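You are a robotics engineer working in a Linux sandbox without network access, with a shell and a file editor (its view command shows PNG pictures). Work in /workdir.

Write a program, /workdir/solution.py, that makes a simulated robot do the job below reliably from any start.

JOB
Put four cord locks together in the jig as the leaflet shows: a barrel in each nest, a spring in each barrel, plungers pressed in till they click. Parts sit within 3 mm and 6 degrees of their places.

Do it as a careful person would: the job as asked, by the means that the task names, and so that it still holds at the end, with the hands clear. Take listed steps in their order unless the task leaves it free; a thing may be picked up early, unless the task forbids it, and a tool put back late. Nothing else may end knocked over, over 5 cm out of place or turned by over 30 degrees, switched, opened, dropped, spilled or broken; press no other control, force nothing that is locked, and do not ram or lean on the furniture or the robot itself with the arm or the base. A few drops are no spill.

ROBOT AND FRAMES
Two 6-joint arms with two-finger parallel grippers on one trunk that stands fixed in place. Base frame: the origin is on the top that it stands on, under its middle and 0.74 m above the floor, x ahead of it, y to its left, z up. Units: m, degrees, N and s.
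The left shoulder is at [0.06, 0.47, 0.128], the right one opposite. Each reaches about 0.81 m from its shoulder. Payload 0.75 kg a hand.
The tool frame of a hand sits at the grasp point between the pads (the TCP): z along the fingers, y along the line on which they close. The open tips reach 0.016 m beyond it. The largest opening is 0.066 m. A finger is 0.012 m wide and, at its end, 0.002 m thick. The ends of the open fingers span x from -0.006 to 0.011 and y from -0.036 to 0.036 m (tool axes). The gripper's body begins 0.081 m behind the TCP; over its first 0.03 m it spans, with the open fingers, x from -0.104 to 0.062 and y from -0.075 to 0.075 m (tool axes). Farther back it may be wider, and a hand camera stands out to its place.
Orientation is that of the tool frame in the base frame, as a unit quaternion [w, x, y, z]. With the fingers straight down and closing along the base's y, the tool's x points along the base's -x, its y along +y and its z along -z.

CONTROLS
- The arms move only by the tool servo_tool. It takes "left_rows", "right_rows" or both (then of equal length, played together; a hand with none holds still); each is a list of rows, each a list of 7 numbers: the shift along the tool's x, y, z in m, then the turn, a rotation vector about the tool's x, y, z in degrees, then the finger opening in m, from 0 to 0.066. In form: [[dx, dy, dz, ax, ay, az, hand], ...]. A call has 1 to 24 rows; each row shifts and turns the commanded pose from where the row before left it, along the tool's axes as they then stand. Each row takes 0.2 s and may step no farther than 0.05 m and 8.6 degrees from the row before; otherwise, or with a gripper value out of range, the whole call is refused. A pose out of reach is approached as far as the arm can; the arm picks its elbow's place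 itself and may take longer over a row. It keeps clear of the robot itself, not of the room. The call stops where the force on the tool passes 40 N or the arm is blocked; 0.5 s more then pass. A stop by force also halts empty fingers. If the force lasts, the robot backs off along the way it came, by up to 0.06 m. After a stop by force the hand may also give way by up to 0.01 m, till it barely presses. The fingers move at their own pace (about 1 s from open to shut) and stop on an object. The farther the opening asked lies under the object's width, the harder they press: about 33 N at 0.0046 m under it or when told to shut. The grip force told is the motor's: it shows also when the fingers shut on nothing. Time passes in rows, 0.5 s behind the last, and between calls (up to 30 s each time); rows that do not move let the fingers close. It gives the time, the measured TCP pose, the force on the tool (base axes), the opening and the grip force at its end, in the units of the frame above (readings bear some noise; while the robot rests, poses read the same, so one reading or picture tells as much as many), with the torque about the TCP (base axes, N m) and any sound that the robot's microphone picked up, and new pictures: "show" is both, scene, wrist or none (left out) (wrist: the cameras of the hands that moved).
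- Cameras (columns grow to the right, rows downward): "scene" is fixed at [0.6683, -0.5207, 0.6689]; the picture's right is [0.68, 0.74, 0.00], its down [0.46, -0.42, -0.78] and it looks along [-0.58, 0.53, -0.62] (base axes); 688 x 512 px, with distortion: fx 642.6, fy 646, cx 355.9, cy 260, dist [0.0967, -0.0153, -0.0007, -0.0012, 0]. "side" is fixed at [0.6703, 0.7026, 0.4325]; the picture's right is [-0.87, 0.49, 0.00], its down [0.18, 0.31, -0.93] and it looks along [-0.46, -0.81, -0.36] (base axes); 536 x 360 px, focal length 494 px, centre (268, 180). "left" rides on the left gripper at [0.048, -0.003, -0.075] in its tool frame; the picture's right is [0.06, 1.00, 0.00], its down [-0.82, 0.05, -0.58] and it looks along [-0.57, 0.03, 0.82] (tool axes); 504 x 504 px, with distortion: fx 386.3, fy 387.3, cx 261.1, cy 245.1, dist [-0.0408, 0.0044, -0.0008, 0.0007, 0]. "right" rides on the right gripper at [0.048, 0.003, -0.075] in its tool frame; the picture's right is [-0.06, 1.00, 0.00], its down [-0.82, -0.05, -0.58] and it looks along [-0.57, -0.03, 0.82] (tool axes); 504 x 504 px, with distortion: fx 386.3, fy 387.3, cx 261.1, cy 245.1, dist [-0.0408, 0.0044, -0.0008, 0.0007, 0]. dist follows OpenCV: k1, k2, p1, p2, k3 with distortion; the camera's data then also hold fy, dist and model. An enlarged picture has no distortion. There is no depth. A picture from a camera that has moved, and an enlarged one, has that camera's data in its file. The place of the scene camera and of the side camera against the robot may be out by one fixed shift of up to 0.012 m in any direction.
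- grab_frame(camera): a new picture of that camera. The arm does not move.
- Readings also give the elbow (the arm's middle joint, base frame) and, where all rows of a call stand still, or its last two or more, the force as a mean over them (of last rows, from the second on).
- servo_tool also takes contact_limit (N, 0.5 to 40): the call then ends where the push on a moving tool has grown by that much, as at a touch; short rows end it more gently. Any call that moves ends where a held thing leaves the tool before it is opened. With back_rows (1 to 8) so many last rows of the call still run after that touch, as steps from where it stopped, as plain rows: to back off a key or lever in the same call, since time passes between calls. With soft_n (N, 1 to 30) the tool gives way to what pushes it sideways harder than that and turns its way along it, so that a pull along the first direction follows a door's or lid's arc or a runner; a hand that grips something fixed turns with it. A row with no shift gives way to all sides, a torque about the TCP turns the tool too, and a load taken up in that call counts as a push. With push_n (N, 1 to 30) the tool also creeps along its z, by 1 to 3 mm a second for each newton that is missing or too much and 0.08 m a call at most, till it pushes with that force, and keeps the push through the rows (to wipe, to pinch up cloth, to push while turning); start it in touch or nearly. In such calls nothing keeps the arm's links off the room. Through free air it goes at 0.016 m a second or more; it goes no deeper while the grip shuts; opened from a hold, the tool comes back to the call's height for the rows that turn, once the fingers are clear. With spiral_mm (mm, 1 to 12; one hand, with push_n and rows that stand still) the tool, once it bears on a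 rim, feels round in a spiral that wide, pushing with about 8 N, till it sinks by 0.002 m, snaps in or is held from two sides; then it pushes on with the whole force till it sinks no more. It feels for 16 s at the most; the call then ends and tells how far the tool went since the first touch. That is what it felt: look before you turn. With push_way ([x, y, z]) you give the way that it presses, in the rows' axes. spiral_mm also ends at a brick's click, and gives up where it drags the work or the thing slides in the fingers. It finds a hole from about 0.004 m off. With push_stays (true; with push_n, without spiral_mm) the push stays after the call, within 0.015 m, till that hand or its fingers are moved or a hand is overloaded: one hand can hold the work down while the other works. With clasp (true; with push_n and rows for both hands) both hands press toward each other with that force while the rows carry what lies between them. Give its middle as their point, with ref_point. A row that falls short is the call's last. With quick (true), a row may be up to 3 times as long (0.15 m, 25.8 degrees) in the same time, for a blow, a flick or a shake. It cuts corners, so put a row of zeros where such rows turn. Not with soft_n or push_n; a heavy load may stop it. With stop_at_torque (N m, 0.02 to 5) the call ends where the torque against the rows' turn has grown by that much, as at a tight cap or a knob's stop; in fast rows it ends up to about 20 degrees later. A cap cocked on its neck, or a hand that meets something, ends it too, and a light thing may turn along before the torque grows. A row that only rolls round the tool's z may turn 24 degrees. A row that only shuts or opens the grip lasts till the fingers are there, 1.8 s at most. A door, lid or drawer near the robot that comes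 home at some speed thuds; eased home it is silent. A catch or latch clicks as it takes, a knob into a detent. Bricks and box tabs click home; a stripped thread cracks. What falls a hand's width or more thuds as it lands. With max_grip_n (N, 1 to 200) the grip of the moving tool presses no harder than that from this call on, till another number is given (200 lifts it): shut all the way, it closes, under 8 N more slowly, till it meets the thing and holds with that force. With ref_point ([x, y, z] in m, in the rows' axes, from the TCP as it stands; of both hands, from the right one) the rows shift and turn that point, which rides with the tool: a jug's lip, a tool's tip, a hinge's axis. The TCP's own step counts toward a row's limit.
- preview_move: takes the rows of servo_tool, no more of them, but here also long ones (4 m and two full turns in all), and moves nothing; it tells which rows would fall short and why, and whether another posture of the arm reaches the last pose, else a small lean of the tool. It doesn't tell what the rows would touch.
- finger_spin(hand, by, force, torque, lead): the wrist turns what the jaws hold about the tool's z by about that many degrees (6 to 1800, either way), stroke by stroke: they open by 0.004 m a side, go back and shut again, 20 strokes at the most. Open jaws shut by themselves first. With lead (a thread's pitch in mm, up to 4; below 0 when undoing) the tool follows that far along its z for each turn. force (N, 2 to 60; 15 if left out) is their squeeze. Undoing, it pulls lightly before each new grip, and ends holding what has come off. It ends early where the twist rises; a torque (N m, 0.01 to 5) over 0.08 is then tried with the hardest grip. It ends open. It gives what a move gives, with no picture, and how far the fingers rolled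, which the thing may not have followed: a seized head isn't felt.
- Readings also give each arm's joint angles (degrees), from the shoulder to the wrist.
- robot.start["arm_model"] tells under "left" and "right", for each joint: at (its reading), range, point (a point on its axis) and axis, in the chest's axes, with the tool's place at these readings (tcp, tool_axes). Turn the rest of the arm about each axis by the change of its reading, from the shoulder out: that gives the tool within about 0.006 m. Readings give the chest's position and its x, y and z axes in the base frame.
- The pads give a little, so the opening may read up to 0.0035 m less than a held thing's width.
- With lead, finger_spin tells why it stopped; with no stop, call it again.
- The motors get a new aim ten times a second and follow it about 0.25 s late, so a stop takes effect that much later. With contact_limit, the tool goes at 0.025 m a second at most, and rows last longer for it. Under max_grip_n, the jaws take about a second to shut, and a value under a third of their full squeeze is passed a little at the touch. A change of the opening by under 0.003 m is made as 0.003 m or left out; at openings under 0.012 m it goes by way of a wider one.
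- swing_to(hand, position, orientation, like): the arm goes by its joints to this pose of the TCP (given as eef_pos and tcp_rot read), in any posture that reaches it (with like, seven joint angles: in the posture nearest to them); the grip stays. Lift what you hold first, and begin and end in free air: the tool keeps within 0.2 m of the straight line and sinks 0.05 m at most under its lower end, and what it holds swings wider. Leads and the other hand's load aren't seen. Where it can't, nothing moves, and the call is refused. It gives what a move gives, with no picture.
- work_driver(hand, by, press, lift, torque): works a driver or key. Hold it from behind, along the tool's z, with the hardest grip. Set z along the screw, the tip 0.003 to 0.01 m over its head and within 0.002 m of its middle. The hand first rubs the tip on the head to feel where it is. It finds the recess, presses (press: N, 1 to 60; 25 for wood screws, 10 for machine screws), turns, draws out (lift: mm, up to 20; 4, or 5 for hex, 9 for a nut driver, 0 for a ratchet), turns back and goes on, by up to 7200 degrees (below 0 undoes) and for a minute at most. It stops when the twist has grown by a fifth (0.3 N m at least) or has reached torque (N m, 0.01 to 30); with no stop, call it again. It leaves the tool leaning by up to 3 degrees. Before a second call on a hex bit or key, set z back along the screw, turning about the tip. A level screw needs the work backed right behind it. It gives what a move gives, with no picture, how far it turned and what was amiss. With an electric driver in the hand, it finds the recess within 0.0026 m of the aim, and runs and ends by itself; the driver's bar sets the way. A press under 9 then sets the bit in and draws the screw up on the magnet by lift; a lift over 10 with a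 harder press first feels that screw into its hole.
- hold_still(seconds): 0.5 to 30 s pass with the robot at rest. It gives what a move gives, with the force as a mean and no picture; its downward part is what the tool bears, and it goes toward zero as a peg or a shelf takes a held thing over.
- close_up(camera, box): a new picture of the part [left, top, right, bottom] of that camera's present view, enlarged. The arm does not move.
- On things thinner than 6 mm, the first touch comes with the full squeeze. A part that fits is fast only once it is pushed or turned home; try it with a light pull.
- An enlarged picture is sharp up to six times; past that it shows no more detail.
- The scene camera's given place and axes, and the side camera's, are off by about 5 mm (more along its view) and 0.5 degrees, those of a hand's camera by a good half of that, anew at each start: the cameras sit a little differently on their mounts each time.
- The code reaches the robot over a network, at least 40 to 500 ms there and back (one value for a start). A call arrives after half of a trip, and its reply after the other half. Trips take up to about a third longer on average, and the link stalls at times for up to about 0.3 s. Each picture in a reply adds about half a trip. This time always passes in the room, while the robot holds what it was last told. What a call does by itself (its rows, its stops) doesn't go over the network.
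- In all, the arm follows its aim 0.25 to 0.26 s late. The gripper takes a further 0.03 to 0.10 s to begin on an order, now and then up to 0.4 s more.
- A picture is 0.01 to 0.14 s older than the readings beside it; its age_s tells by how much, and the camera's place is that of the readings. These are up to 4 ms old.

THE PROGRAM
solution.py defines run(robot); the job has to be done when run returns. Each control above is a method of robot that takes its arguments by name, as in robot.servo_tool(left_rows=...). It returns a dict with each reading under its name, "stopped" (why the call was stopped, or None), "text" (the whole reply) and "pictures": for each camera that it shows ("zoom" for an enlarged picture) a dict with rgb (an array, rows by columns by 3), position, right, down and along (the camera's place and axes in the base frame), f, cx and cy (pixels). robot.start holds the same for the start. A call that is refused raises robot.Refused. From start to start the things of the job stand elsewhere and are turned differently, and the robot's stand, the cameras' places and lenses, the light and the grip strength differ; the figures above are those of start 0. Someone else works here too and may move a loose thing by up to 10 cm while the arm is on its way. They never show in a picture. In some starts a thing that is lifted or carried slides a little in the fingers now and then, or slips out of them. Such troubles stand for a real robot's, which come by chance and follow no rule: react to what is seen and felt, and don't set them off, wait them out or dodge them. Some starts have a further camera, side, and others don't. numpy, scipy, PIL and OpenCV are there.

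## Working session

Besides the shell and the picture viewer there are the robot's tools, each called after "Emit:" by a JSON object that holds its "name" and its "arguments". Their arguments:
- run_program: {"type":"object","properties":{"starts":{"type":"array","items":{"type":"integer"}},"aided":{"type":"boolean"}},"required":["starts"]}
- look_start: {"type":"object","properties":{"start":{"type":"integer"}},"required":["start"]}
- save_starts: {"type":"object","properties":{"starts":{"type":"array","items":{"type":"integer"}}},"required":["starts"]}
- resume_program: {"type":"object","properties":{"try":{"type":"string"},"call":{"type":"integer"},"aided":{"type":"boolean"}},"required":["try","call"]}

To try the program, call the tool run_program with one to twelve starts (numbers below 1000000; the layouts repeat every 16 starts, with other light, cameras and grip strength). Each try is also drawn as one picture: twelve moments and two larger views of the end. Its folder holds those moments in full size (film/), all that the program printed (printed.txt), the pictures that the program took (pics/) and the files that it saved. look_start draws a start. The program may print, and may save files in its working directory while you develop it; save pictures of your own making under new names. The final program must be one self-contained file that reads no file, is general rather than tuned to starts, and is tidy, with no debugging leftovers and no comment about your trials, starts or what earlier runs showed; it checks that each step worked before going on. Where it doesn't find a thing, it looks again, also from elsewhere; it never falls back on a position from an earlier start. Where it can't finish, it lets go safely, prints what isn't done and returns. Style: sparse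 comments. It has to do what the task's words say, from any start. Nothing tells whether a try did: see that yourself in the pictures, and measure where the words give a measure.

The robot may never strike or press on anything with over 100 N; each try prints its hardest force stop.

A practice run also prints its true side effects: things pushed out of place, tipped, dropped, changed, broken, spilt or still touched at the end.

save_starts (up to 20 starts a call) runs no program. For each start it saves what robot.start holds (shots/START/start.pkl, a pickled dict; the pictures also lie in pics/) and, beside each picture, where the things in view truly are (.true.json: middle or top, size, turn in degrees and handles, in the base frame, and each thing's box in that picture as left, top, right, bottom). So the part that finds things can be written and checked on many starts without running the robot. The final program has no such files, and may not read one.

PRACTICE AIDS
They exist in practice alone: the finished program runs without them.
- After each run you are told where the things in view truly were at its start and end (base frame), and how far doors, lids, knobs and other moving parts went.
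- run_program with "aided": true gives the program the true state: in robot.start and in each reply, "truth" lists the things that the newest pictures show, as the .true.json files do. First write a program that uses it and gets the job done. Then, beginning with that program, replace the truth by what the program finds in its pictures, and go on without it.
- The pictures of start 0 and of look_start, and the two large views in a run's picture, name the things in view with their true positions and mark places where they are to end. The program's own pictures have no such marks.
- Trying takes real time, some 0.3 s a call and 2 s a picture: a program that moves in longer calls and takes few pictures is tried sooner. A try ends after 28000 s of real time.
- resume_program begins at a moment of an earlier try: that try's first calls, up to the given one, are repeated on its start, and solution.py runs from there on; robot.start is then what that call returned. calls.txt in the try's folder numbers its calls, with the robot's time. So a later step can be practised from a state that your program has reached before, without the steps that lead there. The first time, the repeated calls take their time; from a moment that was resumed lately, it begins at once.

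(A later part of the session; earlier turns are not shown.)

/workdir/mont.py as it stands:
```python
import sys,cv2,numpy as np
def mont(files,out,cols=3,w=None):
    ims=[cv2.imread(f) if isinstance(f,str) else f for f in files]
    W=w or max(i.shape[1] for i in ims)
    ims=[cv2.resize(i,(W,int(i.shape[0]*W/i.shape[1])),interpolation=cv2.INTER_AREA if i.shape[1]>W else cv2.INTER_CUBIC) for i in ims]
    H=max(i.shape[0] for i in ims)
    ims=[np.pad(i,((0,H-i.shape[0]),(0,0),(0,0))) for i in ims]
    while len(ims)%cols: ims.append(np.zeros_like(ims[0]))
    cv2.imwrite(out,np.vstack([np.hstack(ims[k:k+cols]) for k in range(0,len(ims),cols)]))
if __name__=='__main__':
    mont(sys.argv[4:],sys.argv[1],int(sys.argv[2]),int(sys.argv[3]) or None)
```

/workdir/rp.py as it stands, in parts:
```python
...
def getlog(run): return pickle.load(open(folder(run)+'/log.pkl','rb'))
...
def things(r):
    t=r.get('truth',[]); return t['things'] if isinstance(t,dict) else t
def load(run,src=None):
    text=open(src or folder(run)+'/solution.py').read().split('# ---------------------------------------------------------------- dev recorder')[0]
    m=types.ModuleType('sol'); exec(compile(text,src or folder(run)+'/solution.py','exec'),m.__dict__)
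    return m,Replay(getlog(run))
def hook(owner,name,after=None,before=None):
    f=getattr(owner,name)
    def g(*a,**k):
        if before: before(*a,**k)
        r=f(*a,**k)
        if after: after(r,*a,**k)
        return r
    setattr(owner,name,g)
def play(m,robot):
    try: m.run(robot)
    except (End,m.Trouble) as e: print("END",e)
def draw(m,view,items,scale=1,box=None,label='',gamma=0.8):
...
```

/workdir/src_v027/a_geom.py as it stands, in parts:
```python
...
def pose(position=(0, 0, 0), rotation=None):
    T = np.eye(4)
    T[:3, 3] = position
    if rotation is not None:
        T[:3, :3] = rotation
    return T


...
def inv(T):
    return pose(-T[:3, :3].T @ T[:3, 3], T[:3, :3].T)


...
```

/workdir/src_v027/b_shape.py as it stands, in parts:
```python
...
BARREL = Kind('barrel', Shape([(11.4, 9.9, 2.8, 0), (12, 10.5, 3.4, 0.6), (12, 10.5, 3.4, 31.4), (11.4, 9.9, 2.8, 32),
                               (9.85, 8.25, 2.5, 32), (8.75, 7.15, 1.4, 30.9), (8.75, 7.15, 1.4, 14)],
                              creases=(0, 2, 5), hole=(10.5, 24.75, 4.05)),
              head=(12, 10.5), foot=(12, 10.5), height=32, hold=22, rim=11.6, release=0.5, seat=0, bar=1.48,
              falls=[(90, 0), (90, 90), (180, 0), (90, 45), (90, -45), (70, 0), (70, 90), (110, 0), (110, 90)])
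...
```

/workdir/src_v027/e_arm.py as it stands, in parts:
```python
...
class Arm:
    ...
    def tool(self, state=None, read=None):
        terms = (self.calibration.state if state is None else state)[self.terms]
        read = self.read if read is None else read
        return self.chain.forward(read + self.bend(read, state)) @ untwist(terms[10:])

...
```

```bash
cd /workdir && grep -n '' runs/027_start1033/notes.txt | sed -n '/fill plunger/,$p' | cut -c1-150 | head -70; cat src/e_arm.py
```

```text
179:fill plunger 3 [6.33 6.18 6.36 6.24]
180:   lower 30.6 0.8 [0.69 0.29] 0.3337 [2.1 1.2 5.9]
181:   lower 26.2 0.4 [-0.38 -0.48] 0.3975 [2.1 0.4 6.1]
182:   lower 21.8 0.0 [-0.43 -0.03] 0.4641 [1.3 0.3 5.8]
183:   lower 18.3 0.5 [0.48 0.31] 0.5087 [1.6 1.2 6.1]
184:   lower 14.4 0.6 [ 0.68 -0.34] 0.2754 [3.2 1.5 7. ]
185:   lower 10.3 0.5 [-0.21 -0.2 ] 0.2176 [2.2 1.2 6.1]
186:   lower 5.9 0.1 [-0.98 -0.9 ] 0.2891 [2.  1.4 6.2]
187:   lower 1.0 0.0 [-0.26 -1.52] 0.4116 [ 0.9 -2.2  5.6]
188:   lower 0.3 0.3 [-0.87 -0.21] 0.295 [ 0.7 -1.   5.8]
189:grip plunger right 0.0166 0.018 24.7466 [-0.33 -0.4   0.24  0.12  0.17  0.25]
190:   load 0.6967 0.6967 [ 0.24 -0.01 -0.13 -0.04  0.2   0.14]
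191:   lower 13.6 0.0 [1.11 0.61] 0.4145 [ 0.  -0.9  2.9]
192:   lower 11.1 0.0 [0.13 0.43] 0.0873 [ 0.6 11.2 10.2]
193:   lower 11.3 2.7 [0.38 1.25] 0.4111 [ 2.1 13.5 13.1]
194:   lower 10.8 4.9 [0.16 0.03] 0.1808 [0.2 1.8 6.6]
195:   lower 10.8 7.4 [ 0.16 -0.47] 0.1809 [-0.4 -6.2  5.7]
196:insert plunger right 3 32.2626 21.5 19.474 24.1544 57.4047
197:TROUBLE the plunger did not go in
198:   load 0.6911 0.6911 [ 0.02  0.01 -0.02  0.06  0.07  0.12]
199:   lower 20.2 0.0 [-0.33  0.05] 0.3075 [1.2 4.9 5.9]
200:   lower 17.0 0.0 [ 1.3  -0.44] 0.3728 [-0.3  3.   4.7]
201:   lower 12.4 0.0 [ 1.81 -1.09] 0.6145 [-0.3 -6.   2.5]
202:   lower 10.9 0.0 [0.05 1.43] 0.0941 [1.5 8.2 7.9]
203:   lower 11.1 2.7 [0.12 2.23] 0.4871 [ 2.7 14.3 11.1]
204:   lower 10.6 4.9 [-0.09  1.62] 0.3117 [ 1.5 12.3 11.4]
205:   lower 10.5 7.3 [-0.19  1.23] 0.3965 [ 3.4 20.5 12.4]
206:insert plunger right 3 31.9674 21.5 19.2573 24.5447 57.6006
207:TROUBLE the plunger did not go in
208:   load 0.7065 0.7065 [ 0.03 -0.   -0.02 -0.02 -0.01  0.09]
209:   lower 18.2 0.0 [-0.48 -0.38] 0.404 [0.4 4.3 4.7]
210:   lower 13.3 0.0 [ 0.24 -0.48] 0.2938 [0.4 6.3 6.2]
211:   lower 11.3 0.0 [ 1.27 -0.93] 0.4168 [-0.4 -9.3  2.3]
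212:   lower 11.9 3.1 [1.4 1.5] 0.6628 [ 1.5 11.4 11.1]
213:   lower 11.9 6.2 [1.41 1.4 ] 0.6953 [ 1.2 -5.4  7.4]
214:   lower 11.8 9.2 [0.88 1.21] 0.5775 [ -0.5 -13.2   5.6]
215:   lower 11.4 0.0 [0.57 0.87] 0.3249 [ -0.5 -19.9   6.6]
216:   lower 11.3 2.5 [0.32 0.71] 0.3142 [ 0.2 -9.4  8.2]
217:   lower 11.2 4.9 [0.13 0.71] 0.2417 [ 1.3  1.9 13.8]
218:   lower 11.3 7.5 [-0.25  0.39] 0.3254 [ 0.9 -6.8  9.1]
219:insert plunger right 3 32.779 21.5 20.0767 25.405 59.0231
220:TROUBLE the plunger did not go in
221:set down plunger [228. -72.   0.] 0.0
222:   load 0.7186 0.7186 [-0.4  -0.06  0.31  0.   -0.1   0.19]
223:   lower 16.2 0.0 [ 0.49 -0.85] 0.1266 [0.6 3.3 4.9]
224:   lower 14.0 0.0 [-0.03 -0.68] 0.1443 [0.9 2.5 5. ]
225:   lower 11.9 0.0 [ 0.44 -0.45] 0.4176 [ 1.2 -0.8  5.1]
226:   lower 10.0 0.0 [-0.23  1.29] 0.2751 [0.  2.8 4.5]
227:   lower 7.8 0.0 [-0.84  0.15] 0.2558 [0.7 2.8 5.1]
228:   lower 5.3 0.0 [-0.76 -0.38] 0.3193 [0.2 3.2 5. ]
229:   lower 3.9 0.5 [-1.07 -0.9 ] 0.0831 [-1.2 -3.6  6. ]
230:   lower 3.9 2.5 [-0.54 -0.62] 0.1415 [-3.2 -5.8 10.8]
231:   lower 3.5 4.1 [-0.25 -0.52] 0.0823 [-3.1 -6.7 10.6]
232:fill plunger 3 [5.73 6.62 5.98 2.16]
233:   lower 27.8 0.3 [ 0.3  -1.35] 0.4008 [-5.  18.9 -0.2]
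234:   lower 25.1 1.6 [ 0.3  -1.46] 0.3373 [-5.2 18.2 -0.4]
235:   lower 21.5 2.0 [-0.12 -1.15] 0.1112 [-5.5 18.5 -1.1]
236:   lower 19.3 3.8 [ 0.29 -0.98] 0.1787 [-5.4 15.7  1.4]
237:   lower 15.4 3.9 [ 0.22 -1.11] 0.0825 [-4.9 17.6  0.1]
238:   lower 14.0 6.5 [ 0.45 -3.41] 0.754 [-4.6 12.7  2.1]
239:   lower 12.6 9.1 [ 1.7  -3.88] 1.0766 [-1.6  3.   3.3]
240:   lower 9.1 9.6 [ 1.9  -2.68] 0.8193 [0.  2.6 4.6]
241:   lower 4.9 9.4 [ 1.96 -1.11] 0.6692 [0.6 1.8 4.7]
242:   lower 1.2 9.7 [-0.15 -0.15] 0.111 [-0.9  5.5  2.4]
243:   lower -0.5 0.0 [-0.57  0.49] 0.1934 [-2.8  7.6  3.6]
244:grip plunger left 0.0196 0.021 16.8383 [-0.96  0.25 -0.43  0.06 -0.25  0.04]
245:   load 0.6298 0.6298 [-0.36 -0.1   0.57  0.18 -0.03 -0.11]
246:   lower 19.7 0.2 [-1.04 -0.33] 0.2676 [ 1.8 -2.1  6.2]
247:   lower 17.2 0.2 [-1.04 -0.33] 0.1178 [-0.9 -1.5  6.1]
248:   lower 14.6 0.1 [-0.95  0.18] 0.2051 [-0.5 -1.9  6.7]


# ---------------------------------------------------------------- arms

class Trouble(Exception):
    """A step did not go as planned."""


class Barred(Trouble):
    """The robot would not go that way."""


class Calibration:
    """Kalman filter for what parts each arm's readings from the truth, and for the jig's place."""
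    ARM = np.r_[np.full(6, 2 * DEG), 3 * DEG, 3 * DEG, DEG, DEG, spread_of(1.5, 0.3)]

    def __init__(self):
        self.state = np.zeros(2 * len(self.ARM) + 3)
        self.cov = np.diag(np.r_[self.ARM, self.ARM, 0.3, 0.3, 1] ** 2)

    def jig(self, state=None):
        x, y, yaw = (self.state if state is None else state)[-3:]
        return upright(x, y, PLATE, yaw)

    def guesses(self, count):
        return np.random.default_rng(0).multivariate_normal(self.state, self.cov, count)

    def update(self, residual, noise):
        state = self.state
        for _ in range(3):
            miss = residual(state)
            J = np.array([residual(state + step) - miss for step in np.eye(len(state)) * 1e-6]).T / 1e-6
            miss = miss + J @ (self.state - state)
            weight = np.linalg.inv(J @ self.cov @ J.T + noise)
            gain = self.cov @ J.T @ weight
            state = self.state - gain @ miss
        if miss @ weight @ miss > 40:
            return False
        cov = self.cov - gain @ J @ self.cov
        self.state, self.cov = state, (cov + cov.T) / 2
        return True


class Friction:
    """How far each joint's command has to lead the joint, by posture and by the way it moves; learnt on the go."""
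    SCALE = np.array([0.15, 0.6, 0.4, 0.1, 0.25, 0.2])[:, None, None] * DEG

    def __init__(self):
        self.weights = np.array([(0, 0, 0.2, 0), (-1, -1.6, 1.1, 0.45), (-0.2, 0, 0.5, 0), (0, 0, 0.1, 0),
                                 (0, 0, 0.35, 0), (0, 0, 0.25, 0)]) * DEG
        self.cov = np.eye(4) * self.SCALE ** 2

    @staticmethod
    def terms(q, way):
        out = np.full(6, np.sin(q[1]) - 0.5)
        return np.c_[np.ones(6), out, way, way * out]

    def lead(self, q, way):
        return (self.weights * self.terms(q, way)).sum(1)

    def learn(self, q, way, lead):
        for joint in np.flatnonzero(way):
            terms, scale = self.terms(q, way)[joint], self.SCALE[joint, 0, 0]
            cov = self.cov[joint] + np.diag([1, 0, 1, 0]) * (0.06 * scale) ** 2
            gain = cov @ terms / (terms @ cov @ terms + (0.12 * scale) ** 2)
            self.weights[joint] += gain * (lead[joint] - self.weights[joint] @ terms)
            self.cov[joint] = cov - np.outer(gain, terms @ cov)


class Arm:
    """One arm. Poses and joints given to it are true ones; it turns them into what the motors should read."""
    STILL = np.array([0.03, 0.03, 0.04, 0.1, 0.08, 0.15]) * DEG
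    SOFT = np.array([1, 1, 1, 4, 4, 4])
    PACE = np.array([4, 4, 5, 7, 7, 7.5]) * DEG

    def __init__(self, robot, name, calibration):
        self.robot, self.name, self.calibration = robot, name, calibration
        self.side = 1 if name == 'left' else -1
        self.terms = slice(0, 16) if name == 'left' else slice(16, 32)
        self.chain = Chain(robot.start['arm_model'][name], np.array(robot.start['chest position']))
        self.friction = Friction()
        self.clicks, self.barred, self.astray, self.way_out = 0, [], False, None
        self.take(robot.start)
        self.command = self.chain.forward(self.read)
        self.mount = inv(self.command) @ View(robot.start['pictures'][name]).pose
        self.mount_known, self.sightings = False, 0
        self.grip = WIDE
        self.load, self.hold, self.width, self.parked = None, None, None, False

    def take(self, reply):
        w, x, y, z = reply[self.name + '_tcp_rot']
        self.read = self.chain.inverse(pose(reply[self.name + '_eef_pos'], Rotation.from_quat([x, y, z, w]).as_matrix()))
        self.opening, self.force = reply[self.name + '_opening'], np.array(reply[self.name + '_ft_force'])
        self.reply = reply
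        self.clicks += bool(re.search(r'heard:.*(snap|click)', reply.get('text', '')))

    def bend(self, q, state=None):
        """What each joint truly stands at beyond its reading: an offset and a sag under load."""
        terms = (self.calibration.state if state is None else state)[self.terms]
        _, lean, elbow, roll, pitch, _ = np.asarray(q).T
        fore = self.chain.fore * np.sin(lean + elbow)
        loads = (0 * lean, self.chain.upper * np.sin(lean) + fore - 0.4, fore - 0.29, np.sin(roll) * np.sin(pitch),
                 np.sin(lean + elbow + pitch), 0 * lean)
        return terms[:6] + np.r_[0, terms[6:10], 0] * np.transpose(loads)

    @property
    def q(self):
        return self.read + self.bend(self.read)

    def tool(self, state=None, read=None):
        terms = (self.calibration.state if state is None else state)[self.terms]
        read = self.read if read is None else read
        return self.chain.forward(read + self.bend(read, state)) @ untwist(terms[10:])

    def joints(self, T):
        return self.chain.inverse(T @ inv(untwist(self.calibration.state[self.terms][10:])))

    def reading(self, q):
        return q - self.bend(q - self.bend(q - self.bend(q)))

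    def swing(self, q):
        """Goes to a nearby pose by an absolute order, after which the commanded pose is known again."""
        read = self.reading(q)
        goal = self.chain.forward(read + self.friction.lead(read, np.zeros(6)))
        try:
            self.take(self.robot.swing_to(hand=self.name, position=goal[:3, 3].tolist(), orientation=np.roll(
                Rotation.from_matrix(goal[:3, :3]).as_quat(), 1).tolist(), like=self.reply[self.name + '_joint angles']))
        except self.robot.Refused as refusal:
            raise Trouble(str(refusal)) from None
        self.command, self.astray = goal, False
        self.check()

    def check(self):
        cut_short = 'out of reach' in self.reply['text']
        if cut_short or self.reply['stopped']:
            self.command, self.astray = self.chain.forward(self.read), True
            if cut_short or 'blocked' in self.reply['stopped']:
                self.barred.append(self.q)
            raise Trouble(self.reply['stopped'] or 'the %s hand fell short' % self.name)

    def drive(self, aims):
        rows, poses = [], [self.command]
        for goal in self.chain.forward(aims):
            start, step = poses[-1], twist(inv(poses[-1]) @ goal)
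            count = int(max(norm(step[:3]) / 0.047, norm(step[3:]) / (8.3 * DEG))) + 1
            for k in range(count):
                # The robot rounds each row, so the commanded pose is kept up with rounded steps.
                step = twist(inv(poses[-1]) @ between(start, goal, (k + 1) / count))
                shift, angles = step[:3].round(4), (step[3:] / DEG).round(2)
                poses.append(poses[-1] @ pose(shift, turn(angles * DEG)))
                rows.append([*shift.tolist(), *angles.tolist(), float(self.grip)])
        for first in range(0, len(rows), 24):
            order = {self.name + '_rows': rows[first:first + 24]}
            short = len(rows) > 4 and re.search(r'fall short: rows? (\d+)', self.robot.preview_move(**order)['text'])
            if short:
                read = self.chain.inverse(poses[first + int(short[1])])
                self.barred.append(read + self.bend(read))
                raise Barred('the %s hand would fall short' % self.name)
            self.take(self.robot.servo_tool(**order))
            self.command = poses[min(first + 24, len(rows))]
            self.check()

    def follow(self, path, free=True):
        """Runs through joint positions, leading each joint by its friction, and then takes the lead off."""
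        anchor, way, aims = self.read, np.zeros(6), []
        for read in map(self.reading, path):
            moving = np.abs(read - anchor) > self.STILL
            way, anchor = np.where(moving, np.sign(read - anchor), way), np.where(moving, read, anchor)
            if not aims:
                aims.append(self.read + self.friction.lead(self.read, way))
            aims.append(read + self.friction.lead(read, way))
        self.drive(aims + [aims[-1]] * 2 + [read + self.friction.lead(read, np.zeros(6))])
        if np.abs(read - self.read).max() > 4 * DEG:
            self.astray = True
            raise Trouble('the %s arm is not where it was sent' % self.name)
        if free:
            self.friction.learn(read, way, aims[-1] - self.read)

    def travel(self, corners):
        corners = np.array([self.q, *corners])
        marks = np.r_[0, np.cumsum(np.abs(np.diff(corners, axis=0) / self.PACE).max(1) + 1e-6)]
        steps = np.r_[0.3, 0.7, np.ones(max(int(marks[-1]) - 1, 0)), 0.7, 0.3]
        at = np.cumsum(steps) / steps.sum() * marks[-1]
        self.follow(np.array([np.interp(at, marks, joint) for joint in corners.T]).T)

    def line(self, T, step=8 * MM, free=True):
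        start = self.tool()
        gap = twist(inv(start) @ T)
        count = int(max(norm(gap[:3]), norm(gap[3:]) * 0.1) / step) + 1
        self.follow([self.joints(between(start, T, (k + 1) / count)) for k in range(count)], free)

    def lower(self, T, way=UP, touch=0.0, step=2.5 * MM, give=7 * MM):
        """Comes down to a pose from the given direction, in steps that each make up for the last one's error.
        Nearer than `touch`, what a step falls short by turns into a push, until that reaches `give` or a click
        is heard. Returns the distance that is left."""
        def joints(distance):
            return self.joints(shifted(T, way * distance))

        def remaining():
            return (self.tool() - T)[:3, 3] @ way

        if self.way_out is None:
            self.way_out = self.tool()
        left, clicks, owed = remaining(), self.clicks, 0.0
        ahead, course = max(left - step, 0), joints(0) - self.q
        # A joint that is ahead waits for the others: to turn back it would have to cross its whole friction.
        steady = np.sign(course) * (np.abs(course) > 0.5 * DEG)

        def onward(moves):
            return np.where(moves * steady < 0, 0, moves)

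        moves = onward(joints(ahead) - self.q)
        ways = np.where(steady, steady, np.sign(moves) * (np.abs(moves) > self.STILL))
        aim = self.read + moves + self.friction.lead(self.read, ways)
        levers = (self.chain.forward(self.q + np.eye(6) * 1e-4) - self.chain.forward(self.q))[:, :3, 3] @ way / 1e-4
        push = -levers * self.SOFT / (levers ** 2 @ self.SOFT)
        for _ in range(int((left + give) / step) + 12):
            self.drive([aim] * 2)
            was, left = left, remaining()
            short, before = left - ahead, ahead
            owed = 0 if left < touch <= was else max(owed + short, 0)
            note('   lower', round(left / MM, 1), round(owed / MM, 1), (self.tool() - shifted(T, way * left))[:2, 3] / MM, norm(rotvec(inv(T) @ self.tool())) / DEG, self.force)
            stuck = short > step / 2 and (owed > give if left < touch else owed > 20 * MM or norm(self.force) > 24)
            if left < 0.7 * MM or stuck or self.clicks > clicks or self.force[2] > 34:
                break
            ahead = max(min(left - step, ahead), 0)
            if left < touch and short > 0:
                aim = aim + joints(ahead) - joints(before) + push * short + 0.7 * (joints(left) - self.q)
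            else:
                aim = aim + onward(joints(ahead) - self.q)
        return left

    def relax(self):
        self.drive([self.read + self.friction.lead(self.read, np.zeros(6))] * 2)

    def back_out(self):
        """Returns to where the last descent began."""
        if self.way_out is not None:
            self.line(self.way_out, free=False)
            self.way_out = None

    def set_fingers(self, opening):
        self.grip = opening
        self.drive([self.chain.inverse(self.command)] * 2)

    def look(self):
        view = View(self.robot.grab_frame(camera=self.name)['pictures'][self.name])
        if not self.mount_known:
            self.find_fingers(view)
        view.pose = self.tool() @ self.mount
        view.mask_fingers(inv(self.mount), self.opening)
        return view

    def find_fingers(self, view):
        """The fingertips in the picture tell how the camera sits on the hand."""
        group, given = [(Wire(finger_lines(self.opening)), np.eye(4))], inv(self.mount)
        seeds = [shifted(given, given[:3, 3] * farther) for farther in np.linspace(-0.14, 0.14, 15)]
        fit = search(view, group, seeds, spread_of(3, 0.3), radius=35, prior=given)
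        if fit and fit.support > 0.75:
            self.mount, self.mount_known = inv(fit.T), True
```

```bash
cd /workdir && grep -v '^   lower' runs/027_start38/notes.txt | sed -n '/fill spring 3/,$p' | cut -c1-130 | head -120; echo ......; grep -v '^   lower' runs/027_start1033/notes.txt | sed -n '/fill plunger 3/,$p' | cut -c1-130 | head -90
```

```text
fill spring 3 [3.58 3.57 1.2  3.6 ]
grip spring left 0.0112 0.0126 8.3118 [ 0.7   0.81 -1.21 -0.17  0.27  0.04]
   load 0.5426 0.7183 [-0.01 -0.19 -1.59 -0.19 -0.41 -0.  ]
insert spring left 3 26.0443 26.9844 1.5599 8.3115 96.9951
   ring 40 0.1401
fill spring 2 [1.58 1.39 2.72]
grip spring right 0.0113 0.0126 0.3193 [-0.32  1.72 -0.1  -0.08 -0.07 -0.  ]
   load 0.7018 0.7018 [-0.03  0.01 -0.68  0.   -0.19 -0.  ]
insert spring right 2 21.9908 24.3561 0.1347 0.8682 59.0252
   ring 25 0.4971
fill spring 1 [1.01 2.45]
grip spring right 0.011 0.0126 15.7334 [ 0.2  -0.66  0.53  0.23  0.35 -0.03]
   load 0.6981 0.8431 [-0.02 -0.27 -0.37 -0.09 -2.63 -0.  ]
insert spring right 1 24.2309 24.5041 2.2267 13.2162 81.7588
   ring 27 0.3363
fill spring 0 [2.38]
grip spring right 0.011 0.0126 16.2432 [ 0.92 -0.27  0.58  0.09  0.08  0.41]
   load 0.4601 0.7196 [ 0.03 -0.19  0.4  -0.11 -8.81 -0.01]
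   load 0.6439 0.6439 [ 0.01  0.11 -0.06 -0.16 -0.06  0.  ]
insert spring right 0 23.9843 23.5 3.4514 6.5165 89.238
   ring 40 0.5541
fill plunger 0 [9.24 3.76 3.72 8.96]
grip plunger left 0.0166 0.018 8.7348 [-1.23  0.79 -0.19 -0.29  0.03 -0.43]
   load 0.7392 0.7392 [-0.75 -0.02 -0.63 -0.19  0.09  0.16]
insert plunger left 0 20.0237 21.5 7.6764 7.5211 54.5735
pressed 1
   seated plunger 0.7062 135
fill plunger 1 [7.38 0.48 4.8 ]
grip plunger left 0.0196 0.021 0.1619 [-0.91 -1.01 -0.38 -0.1  -0.3  -0.14]
   load 0.6511 0.6511 [-0.25 -0.01 -0.33  0.32 -0.25 -0.35]
insert plunger left 1 20.0295 21.5 8.7409 0.259 65.123
pressed 1
   seated plunger 0.6016 136
fill plunger 2 [4.67 2.89]
grip plunger left 0.0166 0.018 7.9036 [ 0.66 -0.45 -0.65  0.06  0.04  0.  ]
   load 0.6374 0.6374 [-0.04 -0.14  0.21  0.24  0.34  0.04]
insert plunger left 2 21.9105 21.5 10.3384 7.7959 72.448
pressed 1
   seated plunger 0.7716 129
fill plunger 3 [4.55]
grip plunger left 0.0166 0.018 15.9635 [-1.46  0.22 -1.2  -0.02 -0.36 -0.06]
   load 0.7121 0.7121 [ 0.02 -0.06 -0.36  0.06  0.17  0.12]
insert plunger left 3 30.5024 21.5 17.8481 15.227 81.4607
TROUBLE the plunger did not go in
   load 0.7118 0.7118 [ 0.06 -0.04 -0.54  0.1  -0.21 -0.03]
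insert plunger left 3 30.5968 21.5 17.3941 15.7203 80.8497
TROUBLE the plunger did not go in
   load 0.7313 0.7313 [ 0.04  0.03 -0.04  0.06 -0.1   0.09]
insert plunger left 3 29.7073 21.5 16.4951 15.8156 81.0314
TROUBLE the plunger did not go in
set down plunger [228.  96.   0.] 0.0
   load 0.6616 0.7135 [-0.29  0.05  1.02 -0.13 -1.76  0.29]
fill plunger 3 [0.32]
grip plunger left 0.0196 0.021 0.3528 [-0.94 -0.32 -0.89  0.04 -0.1  -0.01]
   load 0.661 0.661 [-0.4   0.03  0.35  0.08  0.19 -0.18]
insert plunger left 3 27.8539 21.5 16.6825 0.7997 95.5059
pressed 0
   seated plunger 0.4109 105
   seated plunger 0.4748 148
   seated plunger 0.5448 135
   seated plunger 0.461 150
GONE plunger 3
   ring 40 0.1581
fill plunger 3 []
fill plunger 3 [29.65]
TROUBLE the hand did not get over the plunger
   seated plunger 0.7002 20
   seated plunger 0.3946 151
   seated plunger 0.5342 133
   seated plunger 0.4815 150
fill plunger 3 [29.14]
grip plunger left 0.0155 0.0168 40.5999 [-0.35 -0.3   0.46  0.14  0.01 -0.07]
set down plunger [228. 192.  28.] 180.0
   load 0.7351 0.7351 [ 0.01 -0.09  0.38 -0.01 -0.06  0.07]
fill plunger 3 [29.04]
grip plunger left 0.0155 0.0168 40.4965 [ 0.26 -0.22 -0.53  0.11  0.08 -0.13]
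set down plunger [228. 240.  28.] 180.0
   load 0.609 0.609 [-0.    0.13 -0.08 -0.02 -0.33 -0.07]
fill plunger 3 [29.09]
grip plunger left 0.0155 0.0168 40.2985 [-1.19  0.12 -0.46 -0.04 -0.07 -0.03]
set down plunger [228. 216.  28.] 180.0
   load 0.5446 0.6679 [0.79 0.1  0.45 0.03 6.08 0.47]
   seated plunger 0.5281 164
   seated plunger 0.5677 123
   seated plunger 0.5041 163
fill plunger 3 [29.15]
grip plunger left 0.0155 0.0168 40.2654 [-0.09  0.13 -0.82 -0.    0.26  0.  ]
set down plunger [228. 216.  28.] 180.0
   load 0.6591 0.6591 [-0.01 -0.04  0.27  0.   -0.19  0.16]
fill plunger 3 [28.93]
grip plunger left 0.0155 0.0168 40.3451 [-0.23 -0.97 -1.44 -0.35 -0.03  0.22]
set down plunger [252. 168.  28.] 180.0
   load 0.6888 0.6888 [-0.01 -0.03  0.25  0.03 -0.23  0.16]
fill plunger 3 [29.04]
TROUBLE the hand did not get over the plunger
   seated plunger 0.4653 142
   seated plunger 0.4562 124
   seated plunger 0.4348 147
fill plunger 3 [29.3]
grip plunger left 0.0155 0.0168 40.3283 [ 0.15  1.09 -0.38  0.26 -0.03 -0.31]
set down plunger [228. 168.  28.] 180.0
   load 0.7646 0.7646 [ 0.32 -0.07  0.21  0.01  0.05  0.14]
fill plunger 3 [29.03]
grip plunger left 0.0155 0.0168 40.4866 [ 1.62  1.89  0.65 -0.35  0.11 -0.  ]
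set down plunger [204. 192.  28.] 180.0
   load 0.7451 0.7451 [-0.2   0.03 -0.13 -0.01  0.11  0.2 ]
fill plunger 3 [29.09]
grip plunger left 0.0155 0.0168 40.4332 [ 0.45 -0.52 -1.16  0.02  0.22  0.16]
set down plunger [252. 216.  28.] 180.0
   load 0.703 0.703 [ 0.15 -0.13  0.34  0.02 -0.06  0.12]
   seated plunger 0.4321 153
   seated plunger 0.643 134
   seated plunger 0.46 144
fill plunger 3 [29.11]
grip plunger left 0.0155 0.0168 40.4699 [-0.6  -0.45  0.65 -0.04  0.05  0.42]
set down plunger [252. 168.  28.] 180.0
   load 0.6596 0.6596 [ 0.13 -0.03  0.16  0.02 -0.21  0.14]
fill plunger 3 [29.12]
grip plunger left 0.0155 0.0168 40.3753 [ 0.48 -0.27 -0.05 -0.04  0.09  0.01]
set down plunger [228. 168.  28.] 180.0
......
fill plunger 3 [6.33 6.18 6.36 6.24]
grip plunger right 0.0166 0.018 24.7466 [-0.33 -0.4   0.24  0.12  0.17  0.25]
   load 0.6967 0.6967 [ 0.24 -0.01 -0.13 -0.04  0.2   0.14]
insert plunger right 3 32.2626 21.5 19.474 24.1544 57.4047
TROUBLE the plunger did not go in
   load 0.6911 0.6911 [ 0.02  0.01 -0.02  0.06  0.07  0.12]
insert plunger right 3 31.9674 21.5 19.2573 24.5447 57.6006
TROUBLE the plunger did not go in
   load 0.7065 0.7065 [ 0.03 -0.   -0.02 -0.02 -0.01  0.09]
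insert plunger right 3 32.779 21.5 20.0767 25.405 59.0231
TROUBLE the plunger did not go in
set down plunger [228. -72.   0.] 0.0
   load 0.7186 0.7186 [-0.4  -0.06  0.31  0.   -0.1   0.19]
fill plunger 3 [5.73 6.62 5.98 2.16]
grip plunger left 0.0196 0.021 16.8383 [-0.96  0.25 -0.43  0.06 -0.25  0.04]
   load 0.6298 0.6298 [-0.36 -0.1   0.57  0.18 -0.03 -0.11]
insert plunger left 3 30.8645 21.5 18.7394 16.7157 103.7706
TROUBLE the plunger did not go in
   load 0.6191 0.6191 [-0.03 -0.03 -0.03  0.06  0.12  0.  ]
insert plunger left 3 31.3732 21.5 19.2034 16.929 104.0205
TROUBLE the plunger did not go in
   load 0.6459 0.6459 [-0.08  0.01  0.06 -0.15  0.06  0.03]
insert plunger left 3 31.0078 21.5 18.9699 16.5637 104.0799
TROUBLE the plunger did not go in
set down plunger [252. 144.   0.] 0.0
   load 0.6632 0.6632 [-0.17  0.17  0.2  -0.1  -0.55 -0.04]
fill plunger 3 [6.34 6.37 6.25 0.12]
grip plunger left 0.0196 0.021 0.1485 [-0.76  0.12 -1.68  0.08 -0.33  0.2 ]
   load 0.697 0.697 [-0.16 -0.02  0.24  0.14 -0.21 -0.08]
insert plunger left 3 31.9265 21.5 19.9658 0.0939 102.0342
TROUBLE the plunger did not go in
   load 0.6761 0.6761 [-0.03  0.03  0.06  0.08 -0.02 -0.09]
insert plunger left 3 31.7899 21.5 19.8401 0.0957 101.9072
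TROUBLE the plunger did not go in
   load 0.6473 0.6473 [-0.01  0.1  -0.07 -0.08  0.03 -0.05]
insert plunger left 3 31.7917 21.5 19.8314 0.1119 102.1432
TROUBLE the plunger did not go in
set down plunger [252. 144.   0.] 0.0
   load 0.637 0.637 [-0.09 -0.1   0.12 -0.02 -0.22  0.09]
fill plunger 3 [6.34 6.37 6.25 0.04]
grip plunger left 0.0196 0.021 0.2907 [-1.11  1.78 -1.06 -0.6  -0.33  0.15]
   load 0.6294 0.6294 [-0.08  0.05  0.35  0.05 -0.38 -0.05]
insert plunger left 3 32.1776 21.5 20.9272 0.6506 102.5452
TROUBLE the plunger did not go in
   load 0.6036 0.6036 [-0.2  -0.4  -0.02  0.43 -0.24 -0.46]
insert plunger left 3 32.3964 21.5 21.1102 0.7616 102.7737
TROUBLE the plunger did not go in
   load 0.6365 0.6365 [-0.13  0.16  0.4   0.25 -0.1  -0.3 ]
insert plunger left 3 31.7707 21.5 20.8026 1.1675 102.9249
TROUBLE the plunger did not go in
set down plunger [252. 144.   0.] 0.0
   load 0.6549 0.6549 [-0.39  0.14  0.69 -0.01 -0.14 -0.24]
fill plunger 3 [6.34 6.37 6.25 0.04]
grip plunger left 0.0196 0.021 0.1391 [-0.2   0.5  -0.21  0.09 -0.08 -0.16]
   load 0.6372 0.6372 [ 0.11  0.07 -0.1   0.34 -0.19 -0.33]
insert plunger left 3 32.762 21.5 21.9038 0.4978 102.911
TROUBLE the plunger did not go in
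   load 0.6397 0.6397 [-0.19 -0.03  0.14 -0.12  0.   -0.03]
insert plunger left 3 31.8735 21.5 21.1895 0.315 102.4497
TROUBLE the plunger did not go in
   load 0.6408 0.6408 [-0.16 -0.13  0.33  0.14  0.03 -0.29]
insert plunger left 3 31.874 21.5 21.5198 0.3272 102.5721
TROUBLE the plunger did not go in
set down plunger [252. 144.   0.] 0.0
   load 0.6381 0.6381 [-0.14  0.07  0.17  0.17 -0.35 -0.17]
fill plunger 3 [6.34 6.37 6.25 0.04]
grip plunger left 0.0196 0.021 0.3175 [ 0.03  1.08 -0.09 -0.48 -0.02 -0.09]
   load 0.6355 0.6355 [-0.07  0.13  0.51 -0.13  0.02 -0.2 ]
insert plunger left 3 32.2144 21.5 22.042 0.1899 102.1415
TROUBLE the plunger did not go in
   load 0.6545 0.6545 [-0.17  0.07  0.36  0.04  0.1  -0.27]
insert plunger left 3 31.6857 21.5 21.8817 0.0806 102.4633
TROUBLE the plunger did not go in
   load 0.6413 0.6413 [-0.07 -0.43 -0.15  0.13  0.06 -0.34]
insert plunger left 3 31.6388 21.5 21.7031 0.1699 102.196
TROUBLE the plunger did not go in
set down plunger [252. 144.   0.] 0.0
   load 0.6349 0.6349 [-0.21  0.21  0.41  0.01 -0.34 -0.24]
```

```bash
cd /workdir && cat > tmp/hist.py <<'E'
from rp import *
import sys
log=getlog(sys.argv[1]); name=sys.argv[2]; x,y=float(sys.argv[3]),float(sys.argv[4]); last=None
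for n,(c,k,r) in enumerate(log):
    if isinstance(r,str): continue
    for t in things(r):
        if name in t['name'] and np.hypot(t['centre'][0]-x,t['centre'][1]-y)<0.02:
            s=(tuple(np.round(np.array(t['centre'])*1000,1).tolist()),t['yaw'])
            if s!=last: print(n,c,s,{a:b for a,b in t.items() if a not in('name','centre','yaw','box','boxes')}); last=s
E
./py tmp/hist.py 027_start38 spring 0.126 0.094 | cut -c1-220 | head -30;  ./py tmp/hist.py 027_start1033 spring 0.124 0.124 | cut -c1-220 | head -30; cat tmp/pics.py
```

```text
265 servo_tool ((124.0, 96.0, 71.0), 173.0) {'size': [0.013, 0.013, 0.016], 'tilt': 1, 'foot_top_z': [0.063, 0.079]}
268 servo_tool ((126.0, 93.0, 65.0), 173.0) {'size': [0.013, 0.013, 0.016], 'tilt': 0, 'foot_top_z': [0.057, 0.072]}
269 servo_tool ((126.0, 93.0, 63.0), 173.0) {'size': [0.013, 0.013, 0.016], 'tilt': 0, 'foot_top_z': [0.055, 0.071]}
270 servo_tool ((125.0, 94.0, 61.0), 173.0) {'size': [0.013, 0.013, 0.016], 'tilt': 1, 'foot_top_z': [0.054, 0.069]}
271 servo_tool ((125.0, 94.0, 59.0), 173.0) {'size': [0.013, 0.013, 0.016], 'tilt': 1, 'foot_top_z': [0.051, 0.066]}
272 servo_tool ((125.0, 94.0, 56.0), 173.0) {'size': [0.013, 0.013, 0.016], 'tilt': 1, 'foot_top_z': [0.048, 0.063]}
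273 servo_tool ((125.0, 94.0, 53.0), 173.0) {'size': [0.013, 0.013, 0.016], 'tilt': 1, 'foot_top_z': [0.045, 0.061]}
274 servo_tool ((125.0, 94.0, 51.0), 173.0) {'size': [0.013, 0.013, 0.016], 'tilt': 1, 'foot_top_z': [0.043, 0.059]}
275 servo_tool ((125.0, 95.0, 48.0), 173.0) {'size': [0.013, 0.013, 0.016], 'tilt': 1, 'foot_top_z': [0.041, 0.056]}
276 servo_tool ((125.0, 95.0, 45.0), 173.0) {'size': [0.013, 0.013, 0.016], 'tilt': 1, 'foot_top_z': [0.037, 0.053]}
277 servo_tool ((125.0, 96.0, 45.0), 173.0) {'size': [0.013, 0.013, 0.016], 'tilt': 1, 'foot_top_z': [0.037, 0.053]}
278 servo_tool ((125.0, 94.0, 34.0), 166.0) {'size': [0.013, 0.013, 0.016], 'tilt': 28, 'foot_top_z': [0.023, 0.044]}
560 servo_tool ((125.0, 94.0, 33.0), 166.0) {'size': [0.013, 0.013, 0.016], 'tilt': 29, 'foot_top_z': [0.023, 0.044]}
561 servo_tool ((125.0, 94.0, 32.0), 167.0) {'size': [0.013, 0.013, 0.016], 'tilt': 34, 'foot_top_z': [0.021, 0.043]}
562 servo_tool ((125.0, 94.0, 31.0), 167.0) {'size': [0.013, 0.013, 0.016], 'tilt': 38, 'foot_top_z': [0.021, 0.042]}
563 servo_tool ((125.0, 94.0, 31.0), 168.0) {'size': [0.013, 0.013, 0.016], 'tilt': 41, 'foot_top_z': [0.02, 0.042]}
564 servo_tool ((125.0, 94.0, 31.0), 169.0) {'size': [0.013, 0.013, 0.016], 'tilt': 43, 'foot_top_z': [0.02, 0.042]}
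576 servo_tool ((125.0, 94.0, 32.0), 169.0) {'size': [0.013, 0.013, 0.016], 'tilt': 43, 'foot_top_z': [0.021, 0.043]}
578 servo_tool ((125.0, 94.0, 31.0), 169.0) {'size': [0.013, 0.013, 0.016], 'tilt': 43, 'foot_top_z': [0.02, 0.042]}
579 servo_tool ((126.0, 94.0, 31.0), 169.0) {'size': [0.013, 0.013, 0.016], 'tilt': 43, 'foot_top_z': [0.02, 0.042]}
583 servo_tool ((126.0, 94.0, 32.0), 170.0) {'size': [0.013, 0.013, 0.016], 'tilt': 44, 'foot_top_z': [0.021, 0.042]}
591 servo_tool ((126.0, 93.0, 31.0), 170.0) {'size': [0.013, 0.013, 0.016], 'tilt': 46, 'foot_top_z': [0.02, 0.042]}
592 servo_tool ((126.0, 94.0, 31.0), 170.0) {'size': [0.013, 0.013, 0.016], 'tilt': 47, 'foot_top_z': [0.02, 0.042]}
593 servo_tool ((126.0, 93.0, 30.0), 170.0) {'size': [0.013, 0.013, 0.016], 'tilt': 47, 'foot_top_z': [0.019, 0.041]}
598 servo_tool ((126.0, 94.0, 31.0), 171.0) {'size': [0.013, 0.013, 0.016], 'tilt': 51, 'foot_top_z': [0.02, 0.042]}
645 servo_tool ((126.0, 94.0, 30.0), 171.0) {'size': [0.013, 0.013, 0.016], 'tilt': 53, 'foot_top_z': [0.02, 0.041]}
646 servo_tool ((126.0, 93.0, 30.0), 171.0) {'size': [0.013, 0.013, 0.016], 'tilt': 54, 'foot_top_z': [0.02, 0.041]}
648 servo_tool ((126.0, 94.0, 30.0), 171.0) {'size': [0.013, 0.013, 0.016], 'tilt': 55, 'foot_top_z': [0.019, 0.041]}
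649 servo_tool ((125.0, 93.0, 30.0), 172.0) {'size': [0.013, 0.013, 0.016], 'tilt': 56, 'foot_top_z': [0.019, 0.04]}
650 servo_tool ((125.0, 94.0, 30.0), 172.0) {'size': [0.013, 0.013, 0.016], 'tilt': 56, 'foot_top_z': [0.019, 0.04]}
380 servo_tool ((123.0, 125.0, 69.0), -24.0) {'size': [0.013, 0.013, 0.016], 'tilt': 0, 'foot_top_z': [0.061, 0.077]}
383 servo_tool ((124.0, 123.0, 62.0), -24.0) {'size': [0.013, 0.013, 0.016], 'tilt': 3, 'foot_top_z': [0.054, 0.07]}
384 servo_tool ((125.0, 125.0, 58.0), -24.0) {'size': [0.013, 0.013, 0.016], 'tilt': 3, 'foot_top_z': [0.05, 0.067]}
385 servo_tool ((125.0, 124.0, 56.0), -24.0) {'size': [0.013, 0.013, 0.016], 'tilt': 3, 'foot_top_z': [0.048, 0.065]}
386 servo_tool ((124.0, 124.0, 54.0), -24.0) {'size': [0.013, 0.013, 0.016], 'tilt': 3, 'foot_top_z': [0.046, 0.062]}
387 servo_tool ((124.0, 125.0, 52.0), -24.0) {'size': [0.013, 0.013, 0.016], 'tilt': 3, 'foot_top_z': [0.043, 0.06]}
388 servo_tool ((125.0, 125.0, 49.0), -24.0) {'size': [0.013, 0.013, 0.016], 'tilt': 4, 'foot_top_z': [0.041, 0.057]}
389 servo_tool ((124.0, 125.0, 45.0), -24.0) {'size': [0.013, 0.013, 0.016], 'tilt': 3, 'foot_top_z': [0.037, 0.053]}
390 servo_tool ((124.0, 126.0, 44.0), -24.0) {'size': [0.013, 0.013, 0.016], 'tilt': 3, 'foot_top_z': [0.036, 0.052]}
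391 servo_tool ((124.0, 127.0, 44.0), -24.0) {'size': [0.013, 0.013, 0.016], 'tilt': 3, 'foot_top_z': [0.036, 0.052]}
392 servo_tool ((125.0, 124.0, 34.0), -45.0) {'size': [0.013, 0.013, 0.016], 'tilt': 28, 'foot_top_z': [0.023, 0.045]}
430 servo_tool ((125.0, 125.0, 34.0), -46.0) {'size': [0.013, 0.013, 0.016], 'tilt': 26, 'foot_top_z': [0.023, 0.045]}
432 servo_tool ((125.0, 124.0, 33.0), -44.0) {'size': [0.013, 0.013, 0.016], 'tilt': 29, 'foot_top_z': [0.022, 0.045]}
433 servo_tool ((125.0, 124.0, 33.0), -42.0) {'size': [0.013, 0.013, 0.016], 'tilt': 30, 'foot_top_z': [0.022, 0.045]}
445 servo_tool ((125.0, 124.0, 34.0), -42.0) {'size': [0.013, 0.013, 0.016], 'tilt': 28, 'foot_top_z': [0.022, 0.045]}
446 servo_tool ((125.0, 125.0, 34.0), -42.0) {'size': [0.013, 0.013, 0.016], 'tilt': 27, 'foot_top_z': [0.023, 0.045]}
447 servo_tool ((125.0, 124.0, 33.0), -41.0) {'size': [0.013, 0.013, 0.016], 'tilt': 29, 'foot_top_z': [0.022, 0.045]}
451 servo_tool ((124.0, 124.0, 33.0), -41.0) {'size': [0.013, 0.013, 0.016], 'tilt': 29, 'foot_top_z': [0.022, 0.045]}
460 servo_tool ((125.0, 125.0, 34.0), -42.0) {'size': [0.013, 0.013, 0.016], 'tilt': 23, 'foot_top_z': [0.024, 0.045]}
462 servo_tool ((124.0, 125.0, 34.0), -42.0) {'size': [0.013, 0.013, 0.016], 'tilt': 26, 'foot_top_z': [0.023, 0.045]}
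463 servo_tool ((124.0, 124.0, 34.0), -41.0) {'size': [0.013, 0.013, 0.016], 'tilt': 28, 'foot_top_z': [0.022, 0.045]}
464 servo_tool ((123.0, 124.0, 33.0), -41.0) {'size': [0.013, 0.013, 0.016], 'tilt': 30, 'foot_top_z': [0.022, 0.045]}
525 servo_tool ((123.0, 124.0, 33.0), -40.0) {'size': [0.013, 0.013, 0.016], 'tilt': 31, 'foot_top_z': [0.022, 0.044]}
530 servo_tool ((123.0, 124.0, 33.0), -41.0) {'size': [0.013, 0.013, 0.016], 'tilt': 29, 'foot_top_z': [0.022, 0.045]}
542 servo_tool ((124.0, 124.0, 33.0), -41.0) {'size': [0.013, 0.013, 0.016], 'tilt': 30, 'foot_top_z': [0.022, 0.044]}
544 servo_tool ((124.0, 124.0, 33.0), -40.0) {'size': [0.013, 0.013, 0.016], 'tilt': 30, 'foot_top_z': [0.022, 0.044]}
546 servo_tool ((124.0, 124.0, 33.0), -41.0) {'size': [0.013, 0.013, 0.016], 'tilt': 29, 'foot_top_z': [0.022, 0.045]}
557 servo_tool ((125.0, 124.0, 33.0), -41.0) {'size': [0.013, 0.013, 0.016], 'tilt': 31, 'foot_top_z': [0.022, 0.044]}
626 servo_tool ((124.0, 124.0, 33.0), -41.0) {'size': [0.013, 0.013, 0.016], 'tilt': 30, 'foot_top_z': [0.022, 0.045]}
627 servo_tool ((124.0, 124.0, 33.0), -40.0) {'size': [0.013, 0.013, 0.016], 'tilt': 31, 'foot_top_z': [0.022, 0.044]}
from rp import *
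import sys
ims=[]
for key in sys.argv[1:]:
    run,ns=key.split(':'); log=getlog(run)
    for n in ns.split(','):
        im=list(unpack(log[int(n)][2])['pictures'].values())[0]['rgb'][...,::-1]; im=cv2.resize((255*(im/255.)**0.8).astype(np.uint8),(400,400)); cv2.putText(im,run[4:]+':'+n,(5,15),0,0.5,(0,255,255)); ims.append(im)
w=min(4,len(ims)); ims+=[ims[0]*0]*(-len(ims)%w)
cv2.imwrite('tmp/o.png',np.vstack([np.hstack(ims[i:i+w]) for i in range(0,len(ims),w)]))
```

```bash
cd /workdir && cat > tmp/wedge.py <<'E'
from rp import *
ims=[]
for run,hi in (('027_start38',560),('027_start1033',440)):
    m,robot=load(run); m.note=lambda *a:None; robot.log=robot.log[:hi]
    def aft(r,view,nest,kind):
        if kind is m.SPRING:
            im=draw(m,view,[([(m.NEST,np.eye(4))],nest),([(m.BARREL.shape,np.eye(4))],nest,(),(0,255,0))],4,'auto',f'{run[4:]}:{robot.n} {r}')
            ims.append(cv2.resize(im,(400,400)))
            print(run,robot.n,r,'eye',m.inv(nest)[:3,3]*1000, 'nest x in base',(view.pose@nest)[:3,0])
    hook(m,'shows',after=aft)
    def ins(s,arm,*a): 
        if arm.load is m.SPRING:
            T=arm.tool()@arm.hold; print('  letgo',robot.n,arm.name,'est foot',T[:3,3]*1000,'tool y',arm.tool()[:3,1],[ (t['centre'],t['tilt']) for t in things(robot.last) if 'spring' in t['name'] and t['centre'][2]>0.03])
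    hook(m.Job,'let_go',before=ins)
    play(m,robot)
mont(ims,'tmp/o.png',4,400)
E
./py tmp/wedge.py; grep -n -A16 'grip spring left' runs/027_start38/notes.txt | head -40;  grep -n -B1 -A16 'grip spring' runs/027_start1033/notes.txt | tail -22
```

```text
  letgo 276 left est foot [122.12  95.23  36.58] tool y [-0.01  1.    0.01] [([0.125, 0.095, 0.045], 1)]
027_start38 284 True eye [ -0.02  20.55 147.04] nest x in base [-0.01  1.    0.01]
  letgo 319 right est foot [122.19  36.4   32.1 ] tool y [ 0.26 -0.97  0.01] [([0.125, 0.094, 0.034], 28), ([0.126, 0.037, 0.04], 1)]
027_start38 327 True eye [ 10.88 -50.49 138.47] nest x in base [-0.01  1.   -0.01]
  letgo 360 right est foot [122.31 -18.71  34.6 ] tool y [-0.49 -0.87  0.  ] [([0.125, 0.094, 0.034], 28), ([0.125, -0.019, 0.043], 3)]
027_start38 368 True eye [-27.94 -43.56 137.35] nest x in base [-0.  1. -0.]
  letgo 404 right est foot [123.2  -74.19  33.99] tool y [ 0.49  0.87 -0.01] [([0.126, -0.074, 0.043], 9), ([0.125, 0.094, 0.034], 28)]
027_start38 412 True eye [ 12.94  13.18 147.03] nest x in base [-0.    1.    0.01]
END log ends
  letgo 267 left est foot [115.64 -42.09  32.24] tool y [0.26 0.97 0.01] [([0.123, -0.044, 0.041], 2)]
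027_start1033 275 True eye [  5.92  18.18 148.78] nest x in base [0.01 1.   0.01]
  letgo 307 left est foot [115.77  14.43  32.99] tool y [-0.  1.  0.] [([0.124, 0.013, 0.042], 0)]
027_start1033 315 True eye [ -0.56  19.55 147.17] nest x in base [0. 1. 0.]
  letgo 348 left est foot [115.87  71.15  32.98] tool y [-0.25  0.97  0.  ] [([0.123, 0.07, 0.042], 1)]
027_start1033 356 True eye [ -5.08  17.24 147.7 ] nest x in base [0. 1. 0.]
  letgo 390 left est foot [116.02 127.    35.51] tool y [-0.25 -0.97 -0.01] [([0.124, 0.126, 0.044], 3)]
027_start1033 398 True eye [ -4.54 -17.46 149.83] nest x in base [-0.    1.   -0.01]
END log ends
102:grip spring left 0.0112 0.0126 8.3118 [ 0.7   0.81 -1.21 -0.17  0.27  0.04]
103-   load 0.5426 0.7183 [-0.01 -0.19 -1.59 -0.19 -0.41 -0.  ]
104-   lower 16.4 0.6 [ 0.42 -0.4 ] 0.308 [-0.2 -0.3  5. ]
105-   lower 15.0 1.7 [-0.17 -0.31] 0.2515 [ 1.  -2.6  5.9]
106-   lower 12.2 1.4 [-0.06 -0.04] 0.151 [ 0.4 -2.8  5.9]
107-   lower 9.2 1.0 [-0.17 -0.06] 0.2657 [ 0.9 -2.8  6.6]
108-   lower 6.4 0.7 [0.13 0.12] 0.2651 [ 0.3 -3.1  5.1]
109-   lower 4.7 0.0 [ 0.11 -0.39] 0.4126 [-0.4 -2.5  4.9]
110-   lower 1.9 0.0 [0.02 0.59] 0.3667 [-0.4 -1.9  4.2]
111-   lower -0.9 0.0 [-0.43  1.05] 0.3855 [0.4 2.3 2.3]
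112-insert spring left 3 26.0443 26.9844 1.5599 8.3115 96.9951
113-   ring 40 0.1401
114-fill spring 2 [1.58 1.39 2.72]
115-   lower 28.5 0.4 [-0.6 -0.9] 0.1086 [0.9 1.  6.3]
116-   lower 23.6 0.0 [-0.5  -0.05] 0.0947 [-0.5  0.2  6.1]
117-   lower 19.7 0.2 [ 1.11 -0.89] 0.0824 [-1.7  0.6  6. ]
118-   lower 14.7 0.0 [ 0.93 -0.04] 0.1974 [ 0.7 -1.6  5.1]
160-   lower 22.1 0.3 [-0.2  -0.18] 0.4029 [ 0.3 -1.1  6.6]
161-   lower 17.5 0.0 [-0.15  0.76] 0.2334 [ 0.9 -2.3  6.1]
162-   lower 14.8 1.3 [ 0.21 -0.65] 0.3915 [-1.1 -1.9  5.5]
--
167-   lower -1.0 0.0 [ 1.04 -0.3 ] 0.769 [ 1.2 -2.6  5.4]
168:grip spring left 0.011 0.0126 16.147 [ 0.53  1.08 -0.94 -0.06 -0.08  0.7 ]
169-   load 0.583 0.761 [ 0.   -0.05  0.29  0.09 -3.    0.01]
170-   lower 13.8 0.0 [-0.1  0.6] 0.1565 [ 0.  -0.5  4.5]
171-   lower 11.9 0.6 [0.1  0.19] 0.2402 [ 1.5 -0.8  5.9]
172-   lower 9.3 0.5 [-0.25 -0.6 ] 0.2803 [ 0.5 -1.2  5.7]
173-   lower 7.0 0.0 [-0.11  0.3 ] 0.2794 [ 0.5 -2.1  6.2]
174-   lower 4.5 0.0 [0.22 0.48] 0.4424 [ 1.4 -2.2  5.9]
175-   lower 0.7 0.0 [-0.2   1.31] 0.2172 [-0.1 -1.9  5.9]
176-   lower -0.0 0.0 [-0.28  1.52] 0.3731 [-0.2 -0.7  5.1]
177-insert spring left 3 25.1022 25.1246 2.4776 12.8276 99.9632
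178-   ring 40 0.1421
179-fill plunger 3 [6.33 6.18 6.36 6.24]
180-   lower 30.6 0.8 [0.69 0.29] 0.3337 [2.1 1.2 5.9]
181-   lower 26.2 0.4 [-0.38 -0.48] 0.3975 [2.1 0.4 6.1]
182-   lower 21.8 0.0 [-0.43 -0.03] 0.4641 [1.3 0.3 5.8]
183-   lower 18.3 0.5 [0.48 0.31] 0.5087 [1.6 1.2 6.1]
184-   lower 14.4 0.6 [ 0.68 -0.34] 0.2754 [3.2 1.5 7. ]
```

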